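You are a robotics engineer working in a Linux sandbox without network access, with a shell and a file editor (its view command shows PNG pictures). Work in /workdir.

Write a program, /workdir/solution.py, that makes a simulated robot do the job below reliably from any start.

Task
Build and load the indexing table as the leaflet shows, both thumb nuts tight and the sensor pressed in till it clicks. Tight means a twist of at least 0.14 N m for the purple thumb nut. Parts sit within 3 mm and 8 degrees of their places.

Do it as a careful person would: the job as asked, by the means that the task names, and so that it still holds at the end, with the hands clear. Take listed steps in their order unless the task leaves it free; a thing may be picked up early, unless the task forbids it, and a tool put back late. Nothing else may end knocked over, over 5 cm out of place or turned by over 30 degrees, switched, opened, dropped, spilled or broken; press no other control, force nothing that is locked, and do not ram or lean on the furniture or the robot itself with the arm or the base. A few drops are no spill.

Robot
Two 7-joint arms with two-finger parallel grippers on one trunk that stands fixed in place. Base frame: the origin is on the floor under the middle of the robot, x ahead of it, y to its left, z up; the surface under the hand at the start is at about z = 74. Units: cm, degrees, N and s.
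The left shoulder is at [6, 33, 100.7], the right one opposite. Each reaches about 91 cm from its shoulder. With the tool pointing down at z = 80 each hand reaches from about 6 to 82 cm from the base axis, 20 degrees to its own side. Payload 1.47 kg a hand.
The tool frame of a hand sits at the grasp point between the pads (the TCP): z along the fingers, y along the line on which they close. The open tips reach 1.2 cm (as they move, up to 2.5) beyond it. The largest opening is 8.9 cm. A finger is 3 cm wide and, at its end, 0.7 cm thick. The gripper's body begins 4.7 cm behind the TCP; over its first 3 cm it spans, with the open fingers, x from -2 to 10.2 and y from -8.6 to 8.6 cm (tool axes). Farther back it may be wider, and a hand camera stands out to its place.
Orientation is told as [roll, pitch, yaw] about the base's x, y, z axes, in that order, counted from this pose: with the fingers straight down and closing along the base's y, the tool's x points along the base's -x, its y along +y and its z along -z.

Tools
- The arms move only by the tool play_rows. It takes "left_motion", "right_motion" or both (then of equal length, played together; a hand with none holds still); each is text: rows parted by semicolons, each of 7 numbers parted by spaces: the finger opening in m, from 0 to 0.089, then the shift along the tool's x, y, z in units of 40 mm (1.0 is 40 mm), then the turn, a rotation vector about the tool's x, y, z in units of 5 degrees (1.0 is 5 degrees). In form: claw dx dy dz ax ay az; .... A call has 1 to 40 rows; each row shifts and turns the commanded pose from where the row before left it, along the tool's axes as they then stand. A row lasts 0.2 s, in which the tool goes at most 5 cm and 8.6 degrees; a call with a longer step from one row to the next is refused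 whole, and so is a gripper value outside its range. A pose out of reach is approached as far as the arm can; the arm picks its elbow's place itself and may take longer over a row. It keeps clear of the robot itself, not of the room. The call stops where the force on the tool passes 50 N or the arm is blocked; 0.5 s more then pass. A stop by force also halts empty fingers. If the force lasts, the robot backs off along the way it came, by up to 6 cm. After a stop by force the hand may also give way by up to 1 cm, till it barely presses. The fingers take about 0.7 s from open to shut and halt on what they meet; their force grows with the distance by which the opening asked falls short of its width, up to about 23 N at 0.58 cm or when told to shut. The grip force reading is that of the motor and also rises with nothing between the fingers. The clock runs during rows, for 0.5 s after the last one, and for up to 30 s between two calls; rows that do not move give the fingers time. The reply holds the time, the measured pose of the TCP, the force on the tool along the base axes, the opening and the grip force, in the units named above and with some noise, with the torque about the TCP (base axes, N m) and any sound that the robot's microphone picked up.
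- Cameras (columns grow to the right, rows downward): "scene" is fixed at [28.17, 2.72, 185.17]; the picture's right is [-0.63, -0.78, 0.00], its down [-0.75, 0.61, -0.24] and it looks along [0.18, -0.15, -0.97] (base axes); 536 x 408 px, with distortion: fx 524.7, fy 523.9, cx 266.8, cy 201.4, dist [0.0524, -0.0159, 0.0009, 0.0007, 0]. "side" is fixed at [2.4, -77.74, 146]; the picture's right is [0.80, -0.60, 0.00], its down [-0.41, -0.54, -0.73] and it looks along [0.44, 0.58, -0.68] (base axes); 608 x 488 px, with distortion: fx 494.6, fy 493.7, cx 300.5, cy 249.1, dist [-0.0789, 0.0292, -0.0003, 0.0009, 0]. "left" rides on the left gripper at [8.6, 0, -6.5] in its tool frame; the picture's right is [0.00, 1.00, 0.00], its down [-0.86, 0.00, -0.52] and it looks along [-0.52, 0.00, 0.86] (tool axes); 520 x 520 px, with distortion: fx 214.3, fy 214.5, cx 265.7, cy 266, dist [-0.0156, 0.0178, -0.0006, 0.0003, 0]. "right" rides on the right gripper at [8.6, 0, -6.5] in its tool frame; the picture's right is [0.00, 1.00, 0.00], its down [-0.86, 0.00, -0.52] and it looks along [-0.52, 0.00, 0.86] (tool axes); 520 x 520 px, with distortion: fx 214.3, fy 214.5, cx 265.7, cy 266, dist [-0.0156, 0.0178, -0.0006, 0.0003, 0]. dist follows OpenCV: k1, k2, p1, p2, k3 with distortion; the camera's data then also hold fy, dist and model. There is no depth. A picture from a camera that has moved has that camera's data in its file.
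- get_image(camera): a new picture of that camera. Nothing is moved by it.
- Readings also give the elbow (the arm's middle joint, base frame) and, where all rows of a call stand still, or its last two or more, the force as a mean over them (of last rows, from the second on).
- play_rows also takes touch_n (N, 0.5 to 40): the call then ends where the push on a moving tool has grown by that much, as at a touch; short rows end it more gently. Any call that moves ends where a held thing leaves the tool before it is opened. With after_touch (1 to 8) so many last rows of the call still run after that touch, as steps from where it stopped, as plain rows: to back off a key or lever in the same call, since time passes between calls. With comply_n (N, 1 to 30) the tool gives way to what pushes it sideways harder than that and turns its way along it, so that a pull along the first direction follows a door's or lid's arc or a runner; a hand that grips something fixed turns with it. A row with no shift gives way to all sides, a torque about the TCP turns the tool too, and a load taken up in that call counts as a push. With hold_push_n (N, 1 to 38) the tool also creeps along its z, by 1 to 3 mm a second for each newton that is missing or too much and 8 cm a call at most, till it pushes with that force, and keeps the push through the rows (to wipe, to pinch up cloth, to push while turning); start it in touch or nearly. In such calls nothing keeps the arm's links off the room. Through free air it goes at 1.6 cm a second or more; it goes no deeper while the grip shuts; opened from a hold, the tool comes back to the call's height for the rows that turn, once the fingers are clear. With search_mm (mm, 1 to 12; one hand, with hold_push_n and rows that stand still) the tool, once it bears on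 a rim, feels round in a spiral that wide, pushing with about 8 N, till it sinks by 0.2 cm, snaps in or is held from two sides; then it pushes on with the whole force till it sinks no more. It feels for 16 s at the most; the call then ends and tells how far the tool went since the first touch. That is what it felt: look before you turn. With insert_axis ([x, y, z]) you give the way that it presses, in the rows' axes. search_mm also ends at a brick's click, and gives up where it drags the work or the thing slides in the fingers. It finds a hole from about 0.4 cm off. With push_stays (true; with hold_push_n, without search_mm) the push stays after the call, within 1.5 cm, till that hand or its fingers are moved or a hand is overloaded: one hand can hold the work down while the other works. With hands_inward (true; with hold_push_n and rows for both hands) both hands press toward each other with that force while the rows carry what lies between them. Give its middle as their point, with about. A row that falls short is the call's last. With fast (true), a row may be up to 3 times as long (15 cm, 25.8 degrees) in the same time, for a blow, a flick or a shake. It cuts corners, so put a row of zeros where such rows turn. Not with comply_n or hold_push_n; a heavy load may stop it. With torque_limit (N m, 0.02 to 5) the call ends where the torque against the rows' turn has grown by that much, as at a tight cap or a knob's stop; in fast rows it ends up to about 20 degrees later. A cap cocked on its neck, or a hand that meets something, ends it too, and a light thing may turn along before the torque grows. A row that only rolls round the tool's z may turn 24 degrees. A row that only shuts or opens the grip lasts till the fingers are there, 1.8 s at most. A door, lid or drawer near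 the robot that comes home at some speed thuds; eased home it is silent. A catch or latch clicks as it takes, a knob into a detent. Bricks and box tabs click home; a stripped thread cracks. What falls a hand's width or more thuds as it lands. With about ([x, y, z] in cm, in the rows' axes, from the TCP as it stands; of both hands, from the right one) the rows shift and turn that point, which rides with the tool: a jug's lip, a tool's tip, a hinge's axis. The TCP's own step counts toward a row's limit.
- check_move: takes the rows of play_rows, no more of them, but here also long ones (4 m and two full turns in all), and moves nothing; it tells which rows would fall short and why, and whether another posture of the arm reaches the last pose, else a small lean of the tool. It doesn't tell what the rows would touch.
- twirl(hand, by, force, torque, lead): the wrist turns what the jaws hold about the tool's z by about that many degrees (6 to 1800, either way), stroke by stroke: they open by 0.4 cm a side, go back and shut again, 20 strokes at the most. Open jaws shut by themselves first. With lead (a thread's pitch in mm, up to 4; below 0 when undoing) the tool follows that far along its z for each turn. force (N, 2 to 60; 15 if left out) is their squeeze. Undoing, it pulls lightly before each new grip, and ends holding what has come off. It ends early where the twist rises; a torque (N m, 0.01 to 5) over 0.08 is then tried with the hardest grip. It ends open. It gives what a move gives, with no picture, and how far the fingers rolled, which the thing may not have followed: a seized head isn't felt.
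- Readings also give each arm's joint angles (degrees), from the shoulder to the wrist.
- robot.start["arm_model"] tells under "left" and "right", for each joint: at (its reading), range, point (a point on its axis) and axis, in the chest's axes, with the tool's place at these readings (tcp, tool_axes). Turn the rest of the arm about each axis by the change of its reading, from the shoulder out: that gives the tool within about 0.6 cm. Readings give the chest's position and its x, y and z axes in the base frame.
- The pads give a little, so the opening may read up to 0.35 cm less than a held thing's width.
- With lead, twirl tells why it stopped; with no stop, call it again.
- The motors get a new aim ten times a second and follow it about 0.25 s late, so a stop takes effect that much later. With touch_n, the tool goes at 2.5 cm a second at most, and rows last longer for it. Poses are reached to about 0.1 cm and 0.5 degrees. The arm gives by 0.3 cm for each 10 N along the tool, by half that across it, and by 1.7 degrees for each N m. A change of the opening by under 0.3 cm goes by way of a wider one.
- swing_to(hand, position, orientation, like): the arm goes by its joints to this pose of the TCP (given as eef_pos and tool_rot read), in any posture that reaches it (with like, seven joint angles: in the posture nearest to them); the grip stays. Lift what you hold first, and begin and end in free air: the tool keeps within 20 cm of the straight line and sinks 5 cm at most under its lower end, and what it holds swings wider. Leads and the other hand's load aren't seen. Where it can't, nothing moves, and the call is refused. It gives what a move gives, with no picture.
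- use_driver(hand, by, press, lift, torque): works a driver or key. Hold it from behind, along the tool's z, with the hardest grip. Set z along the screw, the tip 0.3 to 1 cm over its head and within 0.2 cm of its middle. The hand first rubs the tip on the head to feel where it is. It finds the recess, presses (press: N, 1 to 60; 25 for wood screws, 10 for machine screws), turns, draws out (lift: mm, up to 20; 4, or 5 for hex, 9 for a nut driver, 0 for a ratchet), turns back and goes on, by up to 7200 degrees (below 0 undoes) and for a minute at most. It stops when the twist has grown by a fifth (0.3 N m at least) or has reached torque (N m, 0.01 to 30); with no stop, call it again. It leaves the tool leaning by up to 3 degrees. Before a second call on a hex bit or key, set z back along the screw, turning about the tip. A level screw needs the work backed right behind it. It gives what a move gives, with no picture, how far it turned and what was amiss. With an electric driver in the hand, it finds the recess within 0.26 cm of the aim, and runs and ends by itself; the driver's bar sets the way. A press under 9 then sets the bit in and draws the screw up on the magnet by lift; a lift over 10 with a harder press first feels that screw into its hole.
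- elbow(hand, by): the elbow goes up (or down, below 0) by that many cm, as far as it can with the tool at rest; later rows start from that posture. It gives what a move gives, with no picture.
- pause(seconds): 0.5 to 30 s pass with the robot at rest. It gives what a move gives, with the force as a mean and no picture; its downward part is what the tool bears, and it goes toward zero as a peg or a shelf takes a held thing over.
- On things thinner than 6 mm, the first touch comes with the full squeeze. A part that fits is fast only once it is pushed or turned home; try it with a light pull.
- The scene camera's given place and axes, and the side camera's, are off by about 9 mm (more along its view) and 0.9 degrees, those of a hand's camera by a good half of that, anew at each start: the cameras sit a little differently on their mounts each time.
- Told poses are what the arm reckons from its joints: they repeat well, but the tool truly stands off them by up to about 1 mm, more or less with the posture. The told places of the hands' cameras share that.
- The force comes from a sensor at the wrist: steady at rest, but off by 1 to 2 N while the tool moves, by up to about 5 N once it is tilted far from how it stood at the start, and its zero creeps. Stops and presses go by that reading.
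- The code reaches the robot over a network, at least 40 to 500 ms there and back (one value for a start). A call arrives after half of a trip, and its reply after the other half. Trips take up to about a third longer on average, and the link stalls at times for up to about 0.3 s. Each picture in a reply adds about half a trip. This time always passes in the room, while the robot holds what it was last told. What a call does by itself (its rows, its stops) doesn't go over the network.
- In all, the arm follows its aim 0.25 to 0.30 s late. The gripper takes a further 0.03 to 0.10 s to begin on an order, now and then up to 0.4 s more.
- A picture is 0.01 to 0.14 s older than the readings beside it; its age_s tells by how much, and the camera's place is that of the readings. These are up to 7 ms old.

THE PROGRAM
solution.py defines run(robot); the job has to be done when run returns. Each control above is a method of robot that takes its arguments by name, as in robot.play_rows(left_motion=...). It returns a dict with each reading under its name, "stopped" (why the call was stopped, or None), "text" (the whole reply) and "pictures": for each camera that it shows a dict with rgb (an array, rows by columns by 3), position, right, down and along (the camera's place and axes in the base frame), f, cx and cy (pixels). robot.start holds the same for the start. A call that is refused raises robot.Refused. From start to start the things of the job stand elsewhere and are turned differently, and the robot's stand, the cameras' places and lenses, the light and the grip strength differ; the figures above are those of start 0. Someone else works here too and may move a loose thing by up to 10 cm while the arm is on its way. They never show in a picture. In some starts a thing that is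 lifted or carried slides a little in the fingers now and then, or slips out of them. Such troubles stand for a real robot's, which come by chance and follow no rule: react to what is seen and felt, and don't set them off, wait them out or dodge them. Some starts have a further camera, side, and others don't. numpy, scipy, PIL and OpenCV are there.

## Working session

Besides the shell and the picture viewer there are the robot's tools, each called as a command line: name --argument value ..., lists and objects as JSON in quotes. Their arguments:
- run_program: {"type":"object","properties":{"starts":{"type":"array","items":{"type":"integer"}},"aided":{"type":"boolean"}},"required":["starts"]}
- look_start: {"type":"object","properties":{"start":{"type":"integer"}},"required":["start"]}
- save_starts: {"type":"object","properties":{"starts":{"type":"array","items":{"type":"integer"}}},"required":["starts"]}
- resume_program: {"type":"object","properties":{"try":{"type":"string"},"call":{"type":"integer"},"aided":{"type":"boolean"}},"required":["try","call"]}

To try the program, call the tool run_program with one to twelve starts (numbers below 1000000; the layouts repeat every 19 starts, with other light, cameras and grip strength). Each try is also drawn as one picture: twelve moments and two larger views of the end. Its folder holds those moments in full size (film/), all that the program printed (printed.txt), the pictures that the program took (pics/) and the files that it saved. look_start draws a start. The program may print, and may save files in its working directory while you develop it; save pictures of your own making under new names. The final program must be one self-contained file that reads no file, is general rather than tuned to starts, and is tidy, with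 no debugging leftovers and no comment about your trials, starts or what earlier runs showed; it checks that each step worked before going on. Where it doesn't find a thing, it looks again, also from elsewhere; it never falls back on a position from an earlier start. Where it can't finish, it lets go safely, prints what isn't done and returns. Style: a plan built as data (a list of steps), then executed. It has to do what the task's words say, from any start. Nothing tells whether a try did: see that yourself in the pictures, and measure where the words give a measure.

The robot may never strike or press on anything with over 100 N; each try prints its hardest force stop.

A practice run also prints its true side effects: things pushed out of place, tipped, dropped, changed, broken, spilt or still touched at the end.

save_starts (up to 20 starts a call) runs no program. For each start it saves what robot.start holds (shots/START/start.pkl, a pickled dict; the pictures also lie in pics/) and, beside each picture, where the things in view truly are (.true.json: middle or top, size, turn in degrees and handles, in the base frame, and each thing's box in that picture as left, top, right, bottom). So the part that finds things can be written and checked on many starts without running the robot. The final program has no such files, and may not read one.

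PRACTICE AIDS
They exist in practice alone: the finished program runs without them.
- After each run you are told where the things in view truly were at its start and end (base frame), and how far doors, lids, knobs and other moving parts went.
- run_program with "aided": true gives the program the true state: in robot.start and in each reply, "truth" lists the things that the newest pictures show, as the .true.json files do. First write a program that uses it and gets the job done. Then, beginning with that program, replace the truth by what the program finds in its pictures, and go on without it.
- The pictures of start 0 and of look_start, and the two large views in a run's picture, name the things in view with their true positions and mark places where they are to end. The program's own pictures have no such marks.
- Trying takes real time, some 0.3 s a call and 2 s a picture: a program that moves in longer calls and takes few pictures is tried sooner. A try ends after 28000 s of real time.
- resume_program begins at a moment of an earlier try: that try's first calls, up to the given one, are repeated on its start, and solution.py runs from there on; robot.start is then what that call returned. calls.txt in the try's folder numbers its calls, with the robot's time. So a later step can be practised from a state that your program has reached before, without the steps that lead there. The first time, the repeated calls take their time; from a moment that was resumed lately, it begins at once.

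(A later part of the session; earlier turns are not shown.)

```bash
cd /workdir && cat src/d_scene.py && cat dev/lib.py dev/debug.py dev/lg.sh
```

```text
# ---------------------------------------------------------------- what lies where

LEVELS = [75.0 + 1.2 * index for index in range(9)]   # the heights at which things are searched for
WORKSPACE = (14, 100, -80, 64)
LEAST_MERIT, SURE_MERIT = 0.42, 0.62


class Thing:
    """Its place is counted from its `base`, the thing that it is mounted on, or else in the base frame."""

    def __init__(self, name, kind, colour):
        self.name, self.kind, self.colour = name, kind, colour
        self.base = self.place = None
        self.lost, self.finished = True, False

    @property
    def pose(self):
        return self.place if self.base is None else self.base.pose @ self.place

    @property
    def middle(self):
        return apply(self.pose, self.kind.middle * UP)

    @property
    def body(self):
        return self.kind.prisms, self.pose

    def colour_seen(self, views, pose, scale=0.65):
        """The share of its colour in the pictures along its silhouette, drawn at this scale."""
        loops = [silhouette(view, apply(pose, self.kind.main_corners))[1] for view in views]
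        return np.median([sample(view.mask(self.colour), scale * loop + (1 - scale) * loop.mean(0)).mean()
                          for view, loop in zip(views, loops)])

    def outlines(self):
        with_stem = [by_outline(SENSOR.corners, "green grey black")] * (self.kind is SENSOR)
        return [by_outline(self.kind.main_corners, self.colour)] * self.kind.convex + with_stem


def attitudes(kind):
    """The ways in which a small thing may lie, as turns."""
    rolls, step = ((0, 90), 10) if kind is SENSOR else ((0,), 45)
    upright = [turn(z=yaw) for yaw in range(0, min(kind.period, 180), 30)]
    return upright + [turn(z=way) @ turn(y=tilt) @ turn(z=roll)
                      for tilt in kind.tilts for way in range(0, 360 if tilt < 180 else 1, step) for roll in rolls]


def levelled(pose, kind):
    """The pose stood upright on the nearest surface."""
    x, y, z = apply(pose, kind.middle * UP)
    ground = min((BENCH, MAT_TOP, PLATE_TOP), key=lambda level: abs(level + kind.middle - z))
    return shift(x, y, ground) @ turn(z=yaw_of(pose))


def marks_seen(views, pose):
    """How clearly the sensor's lens and lamp show where this pose has them."""
    return sum(colour_share([view], apply(pose, [point]), colours)[0]
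               for point, colours in SENSOR_MARKS for view in views
               if not hidden(apply(pose, [point]), view.eye, [(SENSOR.prisms, pose)])[0])


class Scene:
    def __init__(self, parts):
        self.mat, self.leaflet = Thing("mat", MAT, "teal"), Thing("leaflet", LEAFLET, "grey")
        self.plate = Thing("spindle plate", PLATE, "grey")
        self.things = {thing.name: thing for thing in [self.plate, *parts]}

    def known(self, *without):
        return [thing for thing in self.things.values() if not thing.lost and thing not in without]

    def assembly(self, without=None):
        return [thing for thing in self.things.values() if (thing is self.plate or thing.base) and thing is not without]

    def loose(self):
        return [thing for thing in self.known() if thing not in self.assembly()]

    def riders(self, thing):
        """The parts of the assembly right above a thing."""
        offsets = {other: other.middle - thing.middle for other in self.assembly(thing)}
        return [other for other, (x, y, z) in offsets.items() if math.hypot(x, y) < 1 and z > 0]

    def obstacles(self, *without):
        return [thing.body for thing in [self.mat, self.leaflet, *self.known(*without)] if not thing.lost]

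    def edges_of(self, thing, others=()):
        group = self.assembly() if thing is self.plate and thing.place is not None else []
        pieces = [(each.kind.prisms, inverse(thing.pose) @ each.pose) for each in group]
        return by_edges(pieces or [(thing.kind.prisms, np.eye(4))], others)

    def find_mat(self, views):
        chart, poses = Chart(views, WORKSPACE, 0.8), [shift(z=BENCH) @ turn(z=yaw) for yaw in range(-45, 46, 2)]
        scores = (chart.contrast("teal", MAT_TOP, MAT.prisms[0], pose) for pose in poses)
        for guess in islice(chart.peaks(scores, poses, 0.3), 1):
            self.mat.place, _ = fit(views, [self.edges_of(self.mat)], guess, ON_LEVEL, (8, 5, 3, 2))
            self.mat.lost = False

    def find_leaflet(self, views):
        """Its sides, which lean back, show sharply on the planes of their own heights."""
        chart, poses = Chart(views, WORKSPACE, 0.8), [turn(z=yaw) for yaw in range(-45, 46, 3)]
        strip = Prism(rectangle(0, 6, -21, 21), 0, 1)
        scores = (chart.contrast("grey", BENCH, strip, pose) for pose in poses)
        fits = [fit(views, [self.edges_of(self.leaflet)], shift(z=BENCH) @ guess @ turn(y=-LEAFLET_SLOPE),
                    ON_LEVEL, (14, 10, 7, 5, 3)) for guess in islice(chart.peaks(scores, poses, 0.15), 8)]
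        if fits and best_fit(fits)[1] > 0.25:
            self.leaflet.place, self.leaflet.lost = best_fit(fits)[0], False

    def find_fixtures(self, views):
        """Find the mat, the leaflet and, roughly, the spindle plate. Tells whether mat and plate are there."""
        self.find_mat(views)
        self.find_leaflet(views)
        guess = next(self.guesses(self.plate, Chart(views, WORKSPACE, 0.5)), None)
        self.plate.place, self.plate.lost = None if guess is None else levelled(guess, PLATE), True
        return guess is not None and not self.mat.lost

    def taken(self, point, thing):
        """Whether a point lies in the leaflet, with its printed parts, or in another thing that looks alike."""
        if not self.leaflet.lost:
            _, across, before = apply(inverse(self.leaflet.pose), point)
            if abs(across) < 21.5 and before < 0.5:
                return True
        return any(np.linalg.norm((other.middle - point)[:2]) < min(other.kind.radius + 0.7, 5) for other in self.known(thing)
                   if COLOURS[other.colour][0] == COLOURS[thing.colour][0] and not (other in self.assembly() and not thing.kind.tilts))

    def guesses(self, thing, chart):
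        kind = thing.kind
        levels = LEVELS if kind.tilts else LEVELS[1:2] if kind is PLATE else LEVELS[:3]
        yaws = [0] if kind.period == ROUND else range(0, kind.period, 60 if kind.tilts else 6)
        poses = [shift(z=z - kind.middle) @ turn(z=yaw) for z in levels for yaw in yaws]
        scores = (chart.contrast(thing.colour, z, kind.prisms[0], turn(z=yaw)) for z in levels for yaw in yaws)
        for pose in chart.peaks(scores, poses, 0.2):
            if not self.taken(apply(pose, kind.middle * UP), thing):
                yield pose

    def measure(self, thing, views, guess):
        """The pose of a thing near a guess, in whatever way it lies, and the merit of that fit from 0 to 1."""
        kind, middle = thing.kind, apply(guess, thing.kind.middle * UP)
        near = [other.body for other in self.known(thing) if kind is not PLATE
                and np.linalg.norm(other.middle - middle) < other.kind.radius + kind.radius + 3]
        views = [view for view in views if view.shows(view.project(middle))]
        views = sorted(views, key=lambda view: np.linalg.norm(view.eye - middle))[:4]
        if len(views) < 2:
            return guess, 0.0
        outlines, edges = thing.outlines(), [self.edges_of(thing, near)]

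        def refined(pose, spread):
            pose, support = fit(views, edges, pose, spread, (3, 2, 2) if kind.tilts else (9, 6, 4, 3, 2, 2))
            outline = fit(views, outlines, pose, [FIXED] * 6, (3,))[1] if kind.tilts else support
            return pose, (support + outline) / 2 - self.doubt(thing, views, pose, bool(near))

        starts = [guess] + [guess @ turn(z=180)] * (kind is PLATE)
        if kind.tilts:
            starts += [shift(*middle) @ attitude @ shift(z=-kind.middle) for attitude in attitudes(kind)]
        if kind is SENSOR:
            stem = np.outer(np.arange(0.5, 6.5), UP)
            starts[7:] = sorted((pose for pose in starts[7:] if BENCH < pose[2, 3] < PLATE_TOP + 2),
                                key=lambda pose: -colour_share(views, apply(pose, stem), "grey black").sum())[:30]
        rough = sorted((fit(views, outlines, pose, FREE, (12, 7, 4, 3)) for pose in starts), key=lambda each: -each[1])
        pose, merit = best_fit(refined(pose, FREE) for pose, _ in rough[:6])
        upright = levelled(pose, kind)
        if abs(upright[2, 3] + kind.middle - apply(pose, kind.middle * UP)[2]) < 0.6:
            level = refined(fit(views, outlines, upright, ON_LEVEL, (5, 3))[0], ON_LEVEL)
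            pose, merit = level if level[1] > merit - 0.06 else (pose, merit)
        return self.right_way_round(kind, views, pose), merit

    def doubt(self, thing, views, pose, propped):
        """What speaks against a pose: sunk, floating or far from the mat, its colour lacking or spilling over."""
        foot, place = apply(pose, thing.kind.corners)[:, 2].min(), (inverse(self.mat.pose) @ pose)[:2, 3]
        excess = [BENCH - 0.3 - foot, foot - MAT_TOP - (11 if propped else 0.7),
                  (np.abs(place) - MAT.prisms[0].high[:2]).max() - 12]
        if thing.kind.tilts:
            excess += [0.7 - thing.colour_seen(views, pose), thing.colour_seen(views, pose, 1.35) - 0.08]
        return sum(weight * max(each, 0) for weight, each in zip((1, 0.2, 0.01, 0.5, 0.9), excess))

    def right_way_round(self, kind, views, pose):
        if kind is SENSOR:
            return max((pose, pose @ turn(z=180)), key=lambda each: marks_seen(views, each))
        if kind.period != ROUND:
            return pose
        axis, middle = pose[:3, 2], apply(pose, kind.middle * UP)
        if kind.reversible:   # a thing that has toppled off the mat has its top away from it
            place = apply(inverse(self.mat.pose), middle)
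            off_the_mat = self.mat.pose[:3, :3] @ unit(place - np.clip(place, MAT.prisms[0].low + 1, MAT.prisms[0].high - 1))
            axis = axis if axis @ (UP + 0.3 * off_the_mat) > 0 else -axis
        upright = shift(*middle) @ turn(z=bearing(axis))
        return upright @ turn(y=math.degrees(math.acos(np.clip(axis[2], -1, 1)))) @ shift(z=-kind.middle)

    def find(self, thing, chart):
        """Search a chart for a thing, first where it was last. Tells whether it was found."""
        fits = [(None, LEAST_MERIT)]
        for guess in chain([] if thing.lost else [thing.pose], islice(self.guesses(thing, chart), 6)):
            pose, merit = self.measure(thing, chart.views, guess)
            if not self.taken(apply(pose, thing.kind.middle * UP), thing):
                fits.append((pose, merit))
            if best_fit(fits)[1] > SURE_MERIT:
                break
        pose, merit = best_fit(fits)
        thing.lost = pose is None
        thing.merit = [round(float(each[1]), 2) for each in fits[1:]] #DEBUG
        if not thing.lost:
            thing.base, thing.place = None, pose
        return not thing.lost

    def review(self, chart):
        """Notice the loose things that are no longer where they were, and search the chart for all that are lost."""
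        for thing in self.loose():
            views = [view for view in chart.views if self.in_sight(thing, view)]
            thing.lost = len(views) > 1 and thing.colour_seen(views, thing.pose) < 0.15
        for thing in sorted(self.things.values(), key=lambda each: -each.kind.radius):
            if thing.lost and thing is not self.plate:
                self.find(thing, chart)

    def in_sight(self, thing, view):
        return (np.linalg.norm(view.eye - thing.middle) < 40 and view.shows(view.project(thing.middle))
                and not hidden(thing.middle[None], view.eye, [other.body for other in self.known(thing)])[0])

    def calibrate_on_plate(self, views):
        """The plate's outline leaves open which way round it lies; its label, socket and spindles tell."""
        (pose,), _ = calibrate(views, self.plate.outlines(), [self.plate.pose], (25, 16, 10, 6))
        edges = [self.edges_of(self.plate)]
        pose, _ = best_fit(fit(views, edges, guess, ON_LEVEL, (6, 4)) for guess in (pose, pose @ turn(z=180)))
        (self.plate.place,), support = calibrate(views, edges, [pose], (6, 4, 3, 2, 2))
        self.plate.lost = support < LEAST_MERIT
        self.plate.merit = support #DEBUG
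        self.find_mat(views)
        self.find_leaflet(views)

    def calibrate_on_parts(self, views):
        level = [thing for thing in self.known() if tilt_of(thing.pose) < 0.1]
        poses, _ = calibrate(views, [self.edges_of(thing) for thing in level], [thing.pose for thing in level], (3, 2, 2, 2))
        for thing, pose in zip(level, poses):
            thing.place = pose
import glob,pickle,json,sys,time
for f in sorted(glob.glob('/workdir/src/*.py')): exec(compile(open(f).read(),f,'exec'))
np.set_printoptions(precision=2,suppress=True,linewidth=170)
def overlay(view,bodies,centre,w=60,out=400,others=(),text=''):
    x,y=view.project(np.array(centre,float)) if centre is not None else (260,260); s=out/(2*w)
    M=np.array([[s,0,out/2-s*x],[0,s,out/2-s*y]])
    im=cv2.warpAffine((255*(view.smooth[:,:,::-1]/255)**.8).astype('u1'),M,(out,out),flags=cv2.INTER_CUBIC)
    for i,(pr,pose) in enumerate(bodies):
        e=by_edges([(pr,np.eye(4))],[b for j,b in enumerate(bodies) if j!=i]+list(others))(view,pose,2)
        if not len(e.points): continue
        for p,o,wt in zip(view.project(e.points),e.offsets,e.weights):
            q=M@np.r_[p,1]; cv2.circle(im,(int(q[0]*16),int(q[1]*16)),16,(0,255,0) if abs(o)<1 and wt>.3 else (0,0,255),-1,cv2.LINE_AA,4)
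    im=im[::-1,::-1].copy(); cv2.putText(im,text,(3,14),0,.45,(0,255,255),1); return im
def grid(ims,cols,name='/tmp/a.png'):
    ims=list(ims)
    while len(ims)%cols: ims.append(ims[0]*0)
    cv2.imwrite(name,np.vstack([np.hstack(ims[i:i+cols]) for i in range(0,len(ims),cols)]))
KIND={'spindle plate':(PLATE,'grey'),'brass bush':(BUSH,'brass'),'orange drive wheel':(DRIVE,'orange'),'white star wheel':(STAR,'grey'),'round table plate':(TABLE,'grey'),'blue nest cup':(CUP,'blue'),'red test slug':(SLUG,'red'),'black test slug':(SLUG,'black'),'yellow test slug':(SLUG,'yellow'),'purple thumb nut':(NUT,'purple'),'green-headed sensor':(SENSOR,'green')}
def true_pose(t):
    k=KIND[t['name']][0]
    off={DRIVE:(1.0,0),SENSOR:(.08,.15)}.get(k,(0,0))
    return shift(*t['centre'])@turn(z=t['yaw'])@shift(-off[0],-off[1],-t['size'][2]/2)
def centre_of(th):
    off={DRIVE:(1.0,0),SENSOR:(.08,.15)}.get(th.kind,(0,0))
    return apply(th.pose,[*off,th.kind.height/2])
def compare(th,T):
    c=[t for t in T if KIND.get(t['name'])==(th.kind,th.colour)]
    t=min(c,key=lambda t:np.linalg.norm(centre_of(th)-t['centre']))
    return centre_of(th)-t['centre'],tilt_of(th.pose),t['tilt'],(wrap(yaw_of(th.pose)-t['yaw'],th.kind.period) if th.kind.period>15 and t['tilt']<20 else 0)
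def load_pic(path,cams,opening=3):
    j=json.load(open(path[:-4]+'.json')); j['rgb']=cv2.imread(path)[:,:,::-1].copy()
    return View(j,cams['left' if 'left' in path else 'right'],opening)
class Run:
    """the pictures of a try, numbered from 1 as in the log"""
    def __init__(s,name):
        s.dir='/workdir/runs/'+name; s.meta=pickle.load(open(s.dir+'/pics.pkl','rb'))
        s.files=sorted(f for f in glob.glob(s.dir+'/pics/*.png'))
        s.files=s.files[len(s.files)-len(s.meta):]
    def cams(s,n):
        cams={}
        for k,(c,g) in s.meta[max(n-1,min(15,len(s.meta)-1))]['cams'].items(): cams[k]=Camera(); cams[k].correction,cams[k].gain=c,g
        return cams
    def view(s,n,cams=None): return load_pic(s.files[n-1],cams or s.cams(n),s.meta[n-1]['opening'])
    def scene(s,n):
        sc=Scene([Thing(st.name,st.kind,st.colour) for st in PLAN]); m=s.meta[n-1]['things']
        for t in [*sc.things.values(),sc.mat,sc.leaflet]:
            p,t.lost,b=m[t.name]; t.base=b and sc.things[b]; t.place=p if not b else inverse(m[b][0])@p
        return sc
def hsv(v): return cv2.cvtColor(v.smooth*np.float32(v.camera.gain),cv2.COLOR_RGB2HSV)
def triples(r):
    """(first picture number, step name, thing with its final measured pose) for each look_around before a take"""
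    for i,m in enumerate(r.meta):
        if m['tag']=='take' and r.meta[i-1]['tag']=='look_at' and i+1<len(r.meta) and r.meta[i+1]['tag']=='take':
            yield i-2,m['step'],r.scene(i+1)
def maskim(v,col,c,w,out):
    keep=v.smooth; m=v.mask(col)>127; e=m^(cv2.erode(m.astype('u1'),np.ones((2,2)))>0)
    v.smooth=keep.copy(); v.smooth[e]=(255,0,255); im=overlay(v,[],c,w,out); v.smooth=keep; return im
RUNS=lambda pat='*': [f.split('/')[-2] for f in sorted(glob.glob(f'/workdir/runs/{pat}/pics.pkl'))]


# ================= development only
import pickle, time, sys
np.set_printoptions(precision=2, suppress=True, linewidth=200)
_LOG = open("log.txt", "w"); _T0 = time.time(); _PICS = []; _JOB = []; _SUM = []
def _note(self, *things):
    text = " ".join(str(np.round(t, 2)) if isinstance(t, (float, np.floating, np.ndarray)) else str(t) for t in things)
    _LOG.write(f"[{max(a.reply['time_s'] for a in self.arms):.0f} p{len(_PICS)}] {text}\n"); _LOG.flush()
    if things[0] == "TROUBLE": _SUM.append(f"[{self._step}: {str(things[1])[:70]}]")
Job.note = _note
def _state(job):
    return dict(things={t.name: (None if t.place is None else t.pose, t.lost, t.base and t.base.name) for t in [*job.scene.things.values(), job.scene.mat, job.scene.leaflet]},
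                cams={a.name: (a.camera.correction, a.camera.gain) for a in job.arms}, held=job.held if job.move else None,
                load=job.move and job.move.thing.name, step=getattr(job, "_step", None), aim=job.arm.pose, joints=job.arm.joints)
def _wrap(cls, name, before=None, after=None):
    f = getattr(cls, name)
    def g(self, *a, **k):
        t = time.process_time()
        if before: before(self, *a)
        r = f(self, *a, **k)
        if after: after(self, r, time.process_time() - t, *a)
        return r
    setattr(cls, name, g)
def _pic(arm, view, dt):
    _PICS.append(dict(arm=arm.name, opening=arm.opening, tag=sys._getframe(2).f_code.co_name, **_state(_JOB[0])))
    pickle.dump(_PICS, open("pics.pkl", "wb"))
def _begin(job, step):
    job._step = step.name; job.note("=====", step.name, round(time.time() - _T0))
_wrap(Job, "__init__", after=lambda job, *a: _JOB.append(job))
_wrap(Arm, "look", after=_pic)
_wrap(Job, "carry_out", before=_begin)
_wrap(Job, "survey", after=lambda job, *a: job.note("cams", job.scene.plate.merit, *[x for a in job.arms for x in (a.camera.correction[:3, 3], rotation_vector(a.camera.correction))], "leaflet lost" * job.scene.leaflet.lost))
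_wrap(Scene, "find", after=lambda s, r, dt, t, c: _JOB[0].note("find", t.name, t.merit, *((t.middle, tilt_of(t.pose), yaw_of(t.pose)) if r else ("NO",)), dt))
_wrap(Job, "choose_move", after=lambda job, m, dt, s: job.note("move", m.thing.name, m.arm.name, "final" if m.final else "RELAY", m.cost, "pitch", round(180 - tilt_of(m.grasp)), "leans", round(180 - tilt_of(m.pick.tool)), round(180 - tilt_of(m.place.tool)), "gaps", m.pick.gap, m.place.gap, "lift", m.place.lift, "held", inverse(m.grasp)[:3, 3], dt))
_run = run
def run(robot):
    try: _run(robot)
    finally: print(len(_PICS), "pictures", round(time.time() - _T0), "s", *_SUM)
#!/bin/sh
# lg.sh run_dir from_pattern count
uniq /workdir/runs/$1/log.txt | sed -n "/===== $2/,\$p" | head -${3:-40} | cut -c1-190
```

```bash
cd /workdir && cat src/b_parts.py src/c_vision.py
```

```text
# ---------------------------------------------------------------- the shapes of the things and of the hand

BENCH, MAT_TOP, PLATE_TOP = 74.0, 75.2, 76.4
BORE = 0.44
TABLE_SPINDLE, DRIVE_SPINDLE, SOCKET = -2.4, 6.085, -11.1   # along the spindle plate
NEST_RADIUS = 4.2
SENSOR_NEST, BACK_NEST, LABEL_NEST, DRIVE_NEST = NESTS = NEST_RADIUS * np.array([(-1, 0), (0, 1), (0, -1), (1, 0)])
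ROUND = 15   # the period of a round part: the step in which headings are tried


class Kind:
    """A shape that stands on its origin and repeats every `period` degrees about its z axis.

    Its first prism is the one searched for in pictures. The fingers close on the `band` of its height,
    which is `width` wide; a `wheel` has a flange under that band. `tilts` are those it may lie in.
    """

    def __init__(self, prisms, period, width=0.0, band=(0, 0), tilts=(), wheel=False, convex=True):
        self.prisms, self.period, self.band, self.tilts = prisms, period, band, tilts
        self.wheel, self.convex = wheel, convex
        self.widths = np.atleast_1d(width)
        self.corners = np.concatenate([prism.corners for prism in prisms])
        self.main_corners = self.corners if period == ROUND else prisms[0].corners   # of what is in its own colour
        self.height = self.corners[:, 2].max()
        self.radius = np.linalg.norm(self.corners[:, :2], axis=1).max()
        self.middle = (prisms[0].z0 + prisms[0].z1) / 2
        self.reversible = len(prisms) == 1


def ring(radius, z0, z1, bore=BORE, edges="top bottom sides", bevel=0.03):
    return Prism(circle(radius), z0, z1, [circle(bore)] if bore else [], edges, bevel)


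def star_outline():
    slot = np.r_[[[5.85, -1.22], [5.97, -0.45]], arc(0.45, 270, 90, (2.45, 0), 7), [[5.97, 0.45], [5.85, 1.22]]]
    quarter = np.r_[arc(4.76, 219, 141, (8.485, 0), 14), apply(turn(z=45), at_height(slot, 0))[:, :2]]
    return np.concatenate([apply(turn(z=angle), at_height(quarter, 0))[:, :2] for angle in (0, 90, 180, 270)])


def socket_outline():
    half = np.array([[1.45, -1.85], [1.45, 1.85], [0.55, 1.85], [0.55, 1.5], [1.1, 1.5], [1.1, -1.5]])
    return np.r_[half, half[::-1] * (-1, 1)] + (SOCKET, 0)


MAT = Kind([Prism(rectangle(-15.9, 15.9, -39.8, 39.8), 0, 1.2, edges="top")], 180)
LEAFLET = Kind([Prism(rectangle(0, 29.7, -21, 21), -0.2, 0, edges="top")], 360)
LEAFLET_SLOPE = 62.0
PLATE = Kind([Prism(rectangle(-13.4, 13.4, -7.5, 7.5), 0, 1.2, edges="top"),
              Prism(rectangle(-4.27, 4.27, -7.23, -6.22), 1.19, 1.2, edges="top"),
              Prism(socket_outline(), 1.2, 2.4),
              Prism(circle(0.4, (TABLE_SPINDLE, 0)), 1.2, 10.0, edges="sides"),
              Prism(circle(0.4, (DRIVE_SPINDLE, 0)), 1.2, 8.5, edges="sides")], 360)
BUSH = Kind([ring(1.1, 0, 1.6)], ROUND, 2.2, (0, 1.6), (30, 60, 90))
DRIVE = Kind([Prism(np.r_[arc(4.7, 8.6, 351.4, count=56), arc(0.7, -90, 90, (6, 0), 9)], 0, 0.6),
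              Prism(np.r_[arc(4.7, 45, 315, count=48), arc(6.15, 208, 152, (8.485, 0))], 0.6, 1.6, edges="top sides"),
              ring(1.4, 1.6, 4.5, edges="top sides"),
              Prism(circle(0.3, (6, 0)), 0.6, 1.6, edges="sides")], 360, 2.8, (1.6, 4.5), wheel=True)
STAR = Kind([Prism(star_outline(), 0.7, 1.5),
             ring(1.6, 0, 3.4, edges="sides"),
             Prism(rectangle(-0.9, 0.9, -0.9, 0.9), 3.4, 4.2, [circle(BORE)], "top")],
            90, 3.2, (1.5, 3.4), wheel=True, convex=False)
TABLE = Kind([Prism(circle(6.2), 0, 0.8, [circle(1.23, nest) for nest in NESTS], "top"),
              ring(1.55, 0.8, 2.6, 0.5, edges="top sides")], 90, 3.1, (0.8, 2.6), wheel=True)
NUT = Kind([ring(1.25, 0.42, 1.5), ring(0.8, 0, 0.42, edges="bottom sides")], ROUND, 2.5, (0.42, 1.5), (45, 90, 135, 180))
CUP = Kind([ring(1.85, 0.7, 1.1, 0, "bottom sides"), ring(1.85, 1.1, 2.3, 1.6, "top sides"), ring(1.18, 0, 0.7, 0)],
           ROUND, 3.7, (0.7, 2.3), (25, 55, 90, 135, 180))
SLUG = Kind([ring(1.48, 0, 2.4, 0)], ROUND, 2.96, (0, 2.4), (30, 60, 90))
SENSOR = Kind([Prism(rectangle(-1.05, 1.05, -1.47, 1.47), 6.5, 9.1),
               Prism(rectangle(-1.05, 1.05, -1.47, 1.47), 0, 6.5)], 360, (3.0, 2.2), (0, 9.1), (30, 45, 60, 75, 90))
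SENSOR_MARKS = [((1.15, 0, 7.75), "red"), ((-0.6, 0, 9.15), "orange yellow")]   # its lens and its lamp


def tip_reach(opening):
    """How far the fingertips stand out beyond the TCP; the fingers swing on links."""
    return math.sqrt(5.5 ** 2 - (opening / 2 - 0.9) ** 2) - 3.0


def finger_boxes(opening, gap=0.0):
    """The room that the fingers take while each opens by a further gap, from the tips up, in the tool's frame."""
    pad, tip = opening / 2, tip_reach(opening)
    levels = [(0.75, 0.0, 1.2), (1.3, 1.2, 4.2), (2.2, 4.2, 5.3), (3.4, 5.3, 6.6), (4.2, 6.6, 9.5)]
    return [(-1.6, 1.6, *sorted((side * pad, side * (pad + gap + thickness))), tip - upper, tip - lower)
            for thickness, lower, upper in levels for side in (-1, 1)]


HAND_BOXES = [(-3.0, 3.0, -5.3, 5.3, -8.0, -4.7), (-5.8, 3.8, -5.3, 5.3, -24.0, -8.0),
              (7.2, 10.3, -1.7, 1.7, -8.0, -5.2), (3.8, 11.2, -1.7, 1.7, -12.5, -7.5)]
HAND_CORNERS = np.concatenate([Box(box).corners for box in HAND_BOXES])


# ---------------------------------------------------------------- pictures

CAMERA_MOUNT = frame((8.63, 0, -6.47), np.array([[0, -0.856, -0.517], [1, 0, 0], [0, -0.517, 0.856]]))
MAT_RGB = np.array([62.0, 92.0, 88.0])
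COLOURS = {   # ranges of hue, saturation and brightness, in a picture that is balanced on the mat
    "red": [(-25, 12, 0.33, 1, 25, 999)],
    "orange": [(13, 31, 0.5, 1, 35, 999)],
    "yellow": [(34, 66, 0.55, 1, 25, 999)],
    "green": [(105, 152, 0.3, 1, 25, 999)],
    "teal": [(158, 190, 0.17, 0.6, 30, 999)],
    "blue": [(198, 236, 0.22, 1, 20, 999)],
    "purple": [(242, 305, 0.2, 1, 20, 999)],
    "grey": [(0, 360, 0, 0.16, 70, 999)],
    # shiny things also mirror the mat, the bench and the lamps
    "brass": [(34, 66, 0.55, 1, 25, 999), (50, 122, 0.4, 1, 0, 999), (50, 70, 0.2, 1, 200, 999)],
    "black": [(0, 360, 0, 0.21, 0, 115), (100, 200, 0, 1, 0, 26), (15, 110, 0, 0.62, 0, 44)],
}


class Camera:
    """What is learnt about a hand's camera: how it sits on its mount, and its colour cast."""

    def __init__(self):
        self.correction = np.eye(4)
        self.gain = np.ones(3)

    def balance(self, views):
        pixels = np.concatenate([view.smooth[::3, ::3].reshape(-1, 3) for view in views])
        red, green, blue = pixels.T
        teal = (green > 1.2 * red) & (blue > 1.1 * red) & (blue < 1.25 * green) & (green > 30)
        if teal.any():
            self.gain = MAT_RGB / np.median(pixels[teal], 0)


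class View:
    """One picture of a hand's camera."""

    def __init__(self, picture, camera, opening):
        self.camera, self.opening = camera, opening
        axes = np.array([picture["right"], picture["down"], picture["along"]], float).T
        self.told = frame(picture["position"], Rotation.from_matrix(axes).as_matrix())
        self.tool = self.told @ inverse(CAMERA_MOUNT)
        self.focal = np.array([picture["f"], picture.get("fy", picture["f"])])
        self.centre = np.array([picture["cx"], picture["cy"]])
        self.lens = np.array(picture.get("dist", np.zeros(5)), float)
        self.smooth = cv2.GaussianBlur(np.asarray(picture["rgb"], np.float32), (0, 0), 0.7)
        self.masks = {}

    @property
    def pose(self):
        return self.told @ self.camera.correction

    @property
    def eye(self):
        return self.pose[:3, 3]

    def project(self, points):
        local = apply(inverse(self.pose), points)
        depth = np.maximum(local[..., 2], 0.01)
        x, y = np.clip(local[..., 0] / depth, -9, 9), np.clip(local[..., 1] / depth, -9, 9)
        k1, k2, p1, p2, k3 = self.lens
        r = np.minimum(x * x + y * y, 3.2)
        radial = 1 + r * (k1 + r * (k2 + r * k3))
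        return np.stack([x * radial + 2 * p1 * x * y + p2 * (r + 2 * x * x),
                         y * radial + 2 * p2 * x * y + p1 * (r + 2 * y * y)], -1) * self.focal + self.centre

    @cached_property
    def clear(self):
        """The part of the picture that the gripper leaves free."""
        clear = np.pad(np.ones(np.subtract(self.smooth.shape[:2], 8), np.uint8), 4)
        for box in finger_boxes(self.opening + 0.2) + HAND_BOXES[:1]:
            pixels = self.project(apply(self.tool, Box(box, 0.12).corners))
            cv2.fillConvexPoly(clear, cv2.convexHull(np.round(pixels).astype(np.int32)), 0)
        return clear > 0

    def shows(self, pixels):
        cells = np.clip(np.round(pixels).astype(int), 0, np.array(self.clear.shape[::-1]) - 1)
        return self.clear[cells[..., 1], cells[..., 0]]

    def mask(self, colours):
        """Where the picture has one of these colours, as a picture of bytes."""
        if colours not in self.masks:
            hue, saturation, value = cv2.split(cv2.cvtColor(self.smooth * np.float32(self.camera.gain), cv2.COLOR_RGB2HSV))
            found = [((hue - h0) % 360 <= h1 - h0) & (s0 <= saturation) & (saturation <= s1) & (v0 <= value) & (value <= v1)
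                     for name in colours.split() for h0, h1, s0, s1, v0, v1 in COLOURS[name]]
            self.masks[colours] = cv2.GaussianBlur(np.any(found, 0) * np.uint8(255), (0, 0), 0.9)
        return self.masks[colours]

    def pixel_gradients(self, points, normals):
        """How many pixels each point moves along its normal for a cm along each base axis."""
        moved = self.project(points[:, None] + 0.01 * np.eye(3)) - self.project(points)[:, None]
        return np.einsum("nij,nj->ni", moved, normals) / 0.01


def sample(picture, pixels):
    """A picture's values at these pixels; bytes count from 0 to 1."""
    flat = np.asarray(pixels, np.float32).reshape(len(pixels), -1, 2)
    values = cv2.remap(picture, flat[..., 0], flat[..., 1], cv2.INTER_LINEAR, borderMode=cv2.BORDER_REPLICATE)
    return values.reshape(pixels.shape[:-1] + picture.shape[2:]) / np.float32(255 if picture.dtype == np.uint8 else 1)


def colour_share(views, points, colours):
    """For each point, the share of the views that show it in one of these colours."""
    pixels = [view.project(points) for view in views]
    shown = [view.shows(each) for view, each in zip(views, pixels)]
    hits = sum(sample(view.mask(colours), each) * seen for view, each, seen in zip(views, pixels, shown))
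    return hits / np.maximum(sum(shown), 1)


class Chart:
    """Several views laid on level planes: a thing shows sharply on the plane of its own height."""

    def __init__(self, views, bounds, cell=0.3):
        self.views, self.cell = views, cell
        self.grid = np.stack(np.meshgrid(np.arange(*bounds[:2], cell), np.arange(*bounds[2:], cell), [0.0]), -1)[:, :, 0]
        self.sights, self.shares = {}, {}

    def sight(self, view, z):
        if (view, z) not in self.sights:
            pixels = view.project(self.grid + z * UP)
            steep = np.linalg.norm(self.grid[..., :2] - view.eye[:2], axis=2) < 1.5 * (view.eye[2] - BENCH)
            self.sights[view, z] = np.float16(pixels), view.shows(pixels) & steep
        return self.sights[view, z]

    def share(self, colours, z):
        if (colours, z) not in self.shares:
            sights = [self.sight(view, z) for view in self.views]
            hits = sum(sample(view.mask(colours), pixels) * seen for view, (pixels, seen) in zip(self.views, sights))
            self.shares[colours, z] = np.float32(hits / np.maximum(sum(seen for _, seen in sights), 2.3))
        return self.shares[colours, z]

    def contrast(self, colours, z, prism, pose):
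        """At each place, how much more of the colour lies inside the prism's outline than around it."""
        half = math.ceil((np.linalg.norm(apply(pose, prism.corners)[:, :2], axis=1).max() + 1.5) / self.cell)
        fine = self.cell / 3
        inside = prism.drawn((6 * half + 3,) * 2, -(3 * half + 1) * fine, fine, pose)
        around = (cv2.distanceTransform(1 - inside, cv2.DIST_L2, 3) * fine < 1.3) & (inside == 0)
        kernel = (inside / inside.sum() - around / around.sum()).reshape(2 * half + 1, 3, -1, 3).sum((1, 3))
        return cv2.filter2D(self.share(colours, z), -1, np.float32(kernel), borderType=cv2.BORDER_CONSTANT)

    def peaks(self, scores, poses, least):
        """The best places in a series of score pictures, each with the pose that belongs to its picture."""
        best, which = np.float32(0), 0
        for index, score in enumerate(scores):
            best, which = np.maximum(score, best), np.where(score > best, index, which)
        while best.max() > least:
            cell = np.unravel_index(best.argmax(), best.shape)
            yield shift(*self.grid[cell]) @ poses[which[cell]]
            best[np.linalg.norm(self.grid - self.grid[cell], axis=2) < 7 * self.cell] = 0


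# ---------------------------------------------------------------- fitting shapes to pictures

Edges = namedtuple("Edges", "points gradients offsets weights")
NO_EDGES = Edges(np.zeros((0, 3)), np.zeros((0, 3)), np.zeros(0), np.zeros(0))
FIXED = 0.002
FREE, ON_LEVEL = (0.5, 0.5, 0.5, 3, 3, 3), (1, 1, FIXED, FIXED, FIXED, 5)
ON_SPINDLE = (0.05, 0.05, FIXED, FIXED, FIXED, 1)


def joined(edges):
    return Edges(*map(np.concatenate, zip(NO_EDGES, *edges)))


def steps_across(picture, pixels, normals, reach):
    """How a picture changes from pixel to pixel along each normal, and at what offsets."""
    offsets = np.arange(-math.ceil(reach) - 1.5, math.ceil(reach) + 2)
    line = pixels[:, None] + offsets[:, None] * normals[:, None]
    profile = sum(sample(picture, line + side * normals[:, None, ::-1] * (1, -1)) for side in (-1, 0, 1)) / 3
    return np.diff(profile, axis=1), offsets[1:] - 0.5


def strongest_steps(strength, offsets, reach):
    """Along each row of edge strengths, the offset and strength of the best peak, the nearer the better."""
    middle, before, after = strength[:, 1:-1], strength[:, :-2], strength[:, 2:]
    merit = ((middle >= before) & (middle > after)) * np.sqrt(np.maximum(middle, 0))
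    best = (merit * np.exp(-(offsets[1:-1] / reach) ** 2)).argmax(1)
    rows = np.arange(len(best))
    a, b, c = before[rows, best], middle[rows, best], after[rows, best]
    fraction = np.clip((a - c) / np.minimum(2 * (a - 2 * b + c), -1e-6), -0.5, 0.5)
    return offsets[best + 1] + fraction * (offsets[1] - offsets[0]), b * (merit[rows, best] > 0)


def by_edges(pieces, others=()):
    """A matcher that pairs the visible edges of (prisms, place) pieces with the colour steps in a picture."""
    def match(view, pose, reach):
        bodies = [(prisms, pose @ place) for prisms, place in pieces]
        found = [(place, *prism.edge_samples(apply(inverse(place), view.eye))) for prisms, place in bodies for prism in prisms]
        points = np.concatenate([apply(place, each) for place, each, _ in found])
        tangents = np.concatenate([each @ place[:3, :3].T for place, _, each in found])
        seen = view.shows(view.project(points)) & ~hidden(points, view.eye, [*bodies, *others])
        if not seen.any():
            return NO_EDGES
        points, tangents = points[seen], tangents[seen]
        pixels = view.project(points)
        normals = unit(view.project(points + 0.01 * tangents) - pixels)[:, ::-1] * (1, -1)
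        steps, offsets = steps_across(view.smooth, pixels, normals, reach)
        offset, strength = strongest_steps(np.linalg.norm(steps, axis=2), offsets, reach)
        return Edges(points, view.pixel_gradients(points, normals), offset, np.clip((strength - 2) / 10, 0, 1))
    return match


def silhouette(view, points):
    """Points spread evenly around a convex shape as a picture shows it, with their pixels and outward normals."""
    pixels = view.project(points)
    hull = cv2.convexHull(np.float32(pixels), returnPoints=False)[:, 0]
    points, sides = points[hull], pixels[np.roll(hull, -1)] - pixels[hull]
    lengths = np.r_[0, np.linalg.norm(sides, axis=1).cumsum()]
    share, side = np.modf(np.interp((np.arange(48) + 0.5) / 48 * lengths[-1], lengths, range(len(lengths))))
    side = side.astype(int) % len(hull)
    points = points[side] + share[:, None] * (np.roll(points, -1, 0) - points)[side]
    return points, view.project(points), unit(sides)[side, ::-1] * (1, -1)


def by_outline(corners, colours):
    """A matcher that pairs the outline of a convex shape with the border of its colour in a picture."""
    def match(view, pose, reach):
        points, pixels, normals = silhouette(view, apply(pose, corners))
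        steps, offsets = steps_across(view.mask(colours), pixels, normals, reach)
        offset, strength = strongest_steps(-steps, offsets, reach)
        edges = Edges(points, view.pixel_gradients(points, normals), offset, np.clip(4 * strength, 0, 1))
        return Edges(*(each[view.shows(pixels)] for each in edges))
    return match


def motion_rows(edges, point):
    """How the edges move for a shift (cm) and a turn (degrees) about the point."""
    return np.c_[edges.gradients, np.radians(np.cross(edges.points - point, edges.gradients))]


def solve_robustly(rows, edges, reach, spread, pull):
    """Least squares that discounts outliers; the less an unknown's spread, the more it is drawn to `pull`.

    Also gives the share of the edges that the pictures bear out.
    """
    step, stiffness = np.zeros(rows.shape[1]), 1 / np.square(spread)
    for width in max(reach / 3, 0.8) * np.array([4, 2, 1, 1]):
        weight = edges.weights / (1 + ((edges.offsets - rows @ step) / width) ** 2) ** 2
        step = np.linalg.solve(rows.T * weight @ rows + np.diag(stiffness), rows.T * weight @ edges.offsets + stiffness * pull)
    return step, float(np.mean(edges.weights * np.exp(-((edges.offsets - rows @ step) / (0.6 * reach)) ** 2)))


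def nudged(pose, step):
    return shift(*step[:3]) @ turned_about(pose, pose[:3, 3], step[3:])


def fit(views, matchers, guess, spread, reaches):
    """Move a pose till it matches the views, looking less far (in pixels) each round.

    `spread` tells how far off the guess may be, in shifts and turns along the base's axes.
    Gives the pose and its support, from 0 to 1.
    """
    pose, moved, support = guess, np.zeros(6), 0.0
    for reach in reaches:
        edges = joined(match(view, pose, reach) for view in views for match in matchers)
        if len(edges.points) < 10:
            return guess, 0.0
        step, support = solve_robustly(motion_rows(edges, pose[:3, 3]), edges, reach, spread, -moved)
        pose, moved = nudged(pose, step), moved + step
    return pose, support


def best_fit(fits):
    return max(fits, key=lambda each: each[1])


def calibrate(views, matchers, poses, reaches):
    """Find how the cameras sit on their mounts, together with the poses of things that stand level."""
    cameras = list(dict.fromkeys(view.camera for view in views))
    spread = np.r_[np.tile(ON_LEVEL, len(poses)), np.tile([0.1, 0.1, 0.1, 0.3, 0.3, 0.3], len(cameras))]
    for reach in reaches:
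        found, rows = [], []
        for view in views:
            for index, (match, pose) in enumerate(zip(matchers, poses)):
                if np.linalg.norm(pose[:3, 3] - view.eye) < 42:
                    edges = match(view, pose, reach)
                    row = np.zeros((len(edges.points), len(poses) + len(cameras), 2, 3))
                    row[:, index] = motion_rows(edges, pose[:3, 3]).reshape(-1, 2, 3) * [(1, 1, 0), (0, 0, 1)]
                    row[:, len(poses) + cameras.index(view.camera)] = \
                        -motion_rows(edges, view.eye).reshape(-1, 2, 3) @ view.pose[:3, :3]
                    found.append(edges)
                    rows.append(row.reshape(len(row), len(spread)))
        step, support = solve_robustly(np.concatenate(rows), joined(found), reach, spread, 0)
        steps = step.reshape(-1, 6)
        poses = [nudged(pose, step) for pose, step in zip(poses, steps)]
        for camera, step in zip(cameras, steps[len(poses):]):
            camera.correction = camera.correction @ shift(*step[:3]) @ turn(*step[3:])
    return poses, support
```

```bash
cd /workdir && dev/lg.sh 018_start34 "cup by the drive" 90; echo; uniq runs/018_start33/log.txt | tail -40 | cut -c1-190
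```

```text
[1280 p112] ===== cup by the drive wheel 1244
[1293 p115] find cup by the drive wheel [0.79] [ 25.74 -24.66  76.1 ] 0.0 157.12 0.44
[1293 p115] move cup by the drive wheel right final 3.9 pitch 0 leans 0 0 gaps 0.9 0.9 lift -0.0 held [-1.   -0.    3.42] 2.74
[1306 p116] last look [ 0.02  0.05 -0.  ] 0.78 0.94
[1313 p117] gripped 3.71 [-0.01  0.03 -0.05] [-0.12  0.04 -0.  ] 0.63
[1328 p118] load [ 0.01  0.   -0.01] [-0.14  0.04  0.  ] 0.62
[1328 p118] plate [-0.01 -0.07 -0.  ] -89.13 0.58
[1328 p118]   drive wheel -1.46 0.88
[1328 p118]   table plate -3.69 0.85
[1330 p118]  miss [-0.05  0.02  0.01] [-0.13  0.15 -0.28]
[1330 p118]  at [-0.01 -0.06  1.71] 0.04 
[1334 p118]  at [-0.09  0.   -0.03] 0.04 d): the force on the tool changed by as much as was 
[1334 p119] plate [-0.03  0.   -0.  ] -89.17 0.56
[1334 p119]   drive wheel -1.25 0.86
[1334 p119]   table plate -3.74 0.62
[1337 p120] plate [ 0.01 -0.01 -0.  ] -89.13 0.56
[1337 p120]   drive wheel -1.4 0.86
[1337 p120]   table plate -3.74 0.58
[1339 p121] plate [ 0.01 -0.01 -0.  ] -88.81 0.56
[1339 p121]   drive wheel -1.63 0.84
[1339 p121]   table plate -3.7 0.52
[1348 p122] seated [-0.02  0.29 -0.09] [-1.13 -0.01  0.01] 0.42
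[1348 p122] ===== red slug 1310
[1361 p125] find red slug [0.9] [ 49.72 -41.32  76.4 ] 0.0 -138.89 0.27
[1361 p125] move red slug right final 1.52 pitch 0 leans 0 0 gaps 0.9 0.9 lift -0.0 held [ 0.   -0.    3.92] 2.58
[1371 p126] last look [-0.   -0.04  0.  ] 0.81 1.0
[1378 p127] gripped 2.96 [0.02 0.02 0.  ] [-0.03 -0.03 -0.  ] 0.74
[1396 p128] load [-0.01  0.01 -0.01] [-0.1  -0.01  0.  ] 0.74
[1396 p128] plate [-0.02  0.13 -0.  ] -89.21 0.52
[1396 p128]   drive wheel -1.6 0.93
[1396 p128]   table plate -3.73 0.79
[1398 p128]  miss [-0.   -0.04 -0.02] [ 0.18 -0.1   0.34]
[1398 p128]  at [0.03 0.01 2.18] 0 
[1401 p128]  at [-0.02  0.05  1.22] 0 d): the force on the tool changed by as much as was 
[1401 p129] load [-0.01  0.01  0.01] [-0.09 -0.02  0.  ] 0.72
[1401 p129]  at [-0.03  0.03  1.23] 0.0 d): the force on the tool changed by as much as was 
[1411 p129]  at [ 0.14 -0.15  0.02] 0.0 ): it sank and bears again, or is held from two side
[1414 p130] seated [-0.06 -0.08  0.27] [ 0.1  -0.63  0.17] 0.85
[1414 p130] ===== black slug 1382
[1428 p133] find black slug [0.53, 0.53, -0.39, 0.11, 0.4, 0.19, -1.51] [23.6  -0.75 76.4 ] 0.0 60.89 1.74
[1428 p133] move black slug right final 1.52 pitch 0 leans 0 0 gaps 0.9 0.9 lift -0.0 held [ 0.   -0.    3.92] 4.08
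[1443 p134] last look [ 0.03 -0.05  0.  ] 0.7 1.0
[1450 p135] gripped 2.91 [-0.05  0.06 -0.13] [-0.07 -0.04 -0.  ] 0.66
[1462 p136] load [ 0.   -0.    0.02] [ 0.04 -0.14 -0.  ] 0.83
[1462 p136] plate [ 0.   -0.08  0.  ] -88.98 0.54
[1462 p136]   drive wheel -1.81 0.74
[1462 p136]   table plate -3.65 0.58
[1464 p136]  miss [-0.04 -0.    0.02] [ 0.1  -0.44 -0.17]
[1464 p136]  at [-0.   -0.01  2.22] 0.15 
[1469 p136]  at [0.01 0.03 0.04] 0.15 d): the force on the tool changed by as much as was 
[1472 p137] seated [ 0.02 -0.01 -0.03] [0.34 0.1  0.01] 0.65
[1472 p137] ===== yellow slug 1432
[1487 p140] find yellow slug [0.85] [ 31.97 -44.99  76.4 ] 0.0 108.83 0.25
[1487 p140] move yellow slug right final 2.8 pitch 0 leans 0 0 gaps 0.9 0.9 lift -0.0 held [-0.   -0.    3.92] 3.58
[1500 p141] last look [ 0.03 -0.    0.  ] 0.78 1.0
[1507 p142] gripped 3.01 [-0.02 -0.02 -0.04] [-0.02 -0.01 -0.  ] 0.64
[1520 p143] load [0.   0.   0.01] [ 0.01 -0.11  0.  ] 0.78
[1520 p143] plate [ 0.03 -0.02  0.  ] -89.08 0.62
[1520 p143]   drive wheel -1.98 0.64
[1520 p143]   table plate -3.64 0.82
[1522 p143]  miss [ 0.04 -0.04 -0.04] [-0.1  -0.04  0.22]
[1522 p143]  at [0.05 0.05 2.16] 0.05 
[1527 p143]  at [-0.02  0.08 -0.02] 0.05 d): the force on the tool changed by as much as was 
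[1527 p144] plate [ 0.07  0.03 -0.  ] -89.15 0.59
[1527 p144]   drive wheel -1.91 0.58
[1527 p144]   table plate -3.64 0.85
[1530 p145] plate [-0.06  0.05 -0.  ] -89.18 0.58
[1530 p145]   drive wheel -1.89 0.59
[1530 p145]   table plate -3.63 0.85
[1532 p146] plate [ 0.01 -0.01 -0.  ] -89.21 0.54
[1532 p146]   drive wheel -1.79 0.59
[1532 p146]   table plate -3.64 0.78
[1538 p147] seated [-0.1  -0.08 -0.07] [ 0.21 -0.28  0.21] 0.26
[1551 p150] find yellow slug [0.56, 0.56, -0.24, -0.12, 0.47, -0.07] [46.71 -2.91 83.82] 3.88 43.41 2.45
[1551 p150] move yellow slug right final 2.18 pitch 0 leans 4 0 gaps 0.9 0.9 lift -0.0 held [-0.   -0.    4.07] 2.11
[1560 p151] last look [0.01 0.01 0.  ] 0.67 1.0
[1566 p152] gripped 3.01 [0.04 0.01 0.02] [ 0.02 -0.05 -0.  ] 0.51
[1575 p153] load [ 0.    0.01 -0.02] [-0.05 -0.02  0.  ] 0.72
[1575 p153] plate [-0.   -0.01  0.  ] -89.08 0.55
[1575 p153]   drive wheel -2.02 0.68
[1575 p153]   table plate -3.65 0.79
[1577 p153]  miss [ 0.06 -0.05 -0.05] [ 0.13  0.24 -0.37]
[1577 p153]  at [0.04 0.04 2.15] 0 
[1580 p153]  at [-0.    0.1   1.31] 0 d): the force on the tool changed by as much as was 
[1580 p154] load [0.01 0.01 0.02] [-0.04 -0.    0.  ] 0.68
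[1580 p154]  at [-0.01  0.1   1.34] 0 d): the force on the tool changed by as much as was 
[1588 p154]  at [0.09 0.08 0.04] 0 ): it sank and bears again, or is held from two side
[1588 p155] plate [ 0.04 -0.    0.  ] -89.36 0.56
[1588 p155]   drive wheel -1.8 0.61
[1588 p155]   table plate -3.64 0.76

[1605 p156]   drive wheel -5.35 0.78
[1605 p156]   table plate 9.36 0.67
[1605 p156] seated [-0.02 -0.02  0.14] [ 0.23 -0.14  0.13] 0.8
[1605 p156] seated [ 0.01 -0.03  0.08] [ 0.08 -0.22 -0.04] 0.84
[1605 p156] seated [-0.1   0.21  0.61] [-0.52 -0.11 -0.08] 0.45
[1605 p156] seated [0.2  0.05 1.22] [-0.39  0.62 -0.06] 0.43
[1605 p156] seated [-0.34  0.16 -0.22] [-0.55 -0.78 -0.32] 0.41
[1605 p156] seated [ 0.09 -0.35 -0.22] [ 1.05 -0.1   0.06] 0.51
[1605 p156] seated [-0.01  0.58  0.03] [-1.31 -0.33 -0.09] 0.71
[1605 p156] seated [-0.14  0.06 -0.41] [-0.27 -0.61 -0.24] 0.38
[1605 p156] seated [0.22 0.1  0.77] [-0.54  0.54  0.25] 0.4
[1605 p156] seated [ 0.02 -0.    0.13] [ 0.   -0.25 -0.17] 0.69
[1605 p156] ===== drive wheel 1461
[1621 p159] find drive wheel [0.77] [ 52.34 -19.42  78.27] 0.05 -94.7 0.1
[1621 p159] move drive wheel right final 0.6 pitch 0 leans 0 0 gaps 0.9 0.9 lift -0.0 held [ 0.5  -0.    4.43] 0.12
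[1634 p160] last look [-0.02 -0.06  0.  ] 0.76 0.34
[1641 p161] gripped 2.63 [ 0.02  0.   -0.07] [-0.06  0.02 -0.  ] 0.87
[1641 p161]  at [ 0.13 -0.01 -0.01] 0.07 
[1641 p162] plate [-0.04 -0.05  0.  ] -89.12 0.24
[1648 p162] TROUBLE a part is stuck [ 21.4   7.3  -5.9 121.3   1.5  51.4 -70.7]
[1660 p165] find drive wheel [0.79] [ 52.33 -19.4   78.27] 0.13 -94.69 0.14
[1660 p165] move drive wheel right final 0.6 pitch 0 leans 0 0 gaps 0.9 0.9 lift -0.0 held [-0.5  -0.    4.43] 0.21
[1670 p166] last look [-0.02 -0.06  0.  ] 0.75 1.0
[1677 p167] gripped 2.81 [ 0.05 -0.06  0.01] [-0.07  0.01 -0.  ] 0.68
[1677 p167]  at [ 0.03 -0.04  0.01] 0 
[1677 p168] plate [-0.01  0.11  0.  ] -89.29 0.43
[1677 p168]   table plate 9.36 0.67
[1681 p169] plate [-0.04  0.    0.  ] -89.29 0.41
[1681 p169]   table plate 9.35 0.61
[1686 p170] seated [ 0.15  0.05 -0.01] [ 0.59  0.55 -0.31] 0.79
[1686 p170] ===== cup by the sensor 1526
[1698 p173] find cup by the sensor [0.27, 0.27, -0.16, 0.03, -0.22, -0.09] NO 2.66
[1712 p176] find cup by the sensor [0.38, 0.13, -0.1, -0.02, -0.17, -0.09] NO 2.24
[1727 p179] find cup by the sensor [] NO 1.04
[1746 p182] find cup by the sensor [-0.0, 0.02, -0.14] NO 3.67
[1762 p185] find cup by the sensor [0.02, 0.05, 0.21, -0.19] NO 2.56
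[1788 p188] find cup by the sensor [] NO 0.18
[1800 p191] find cup by the sensor [] NO 0.14
[1824 p194] find cup by the sensor [] NO 0.19
[1835 p197] find cup by the sensor [-1.74, -1.25, -1.42, -1.63] NO 1.18
```

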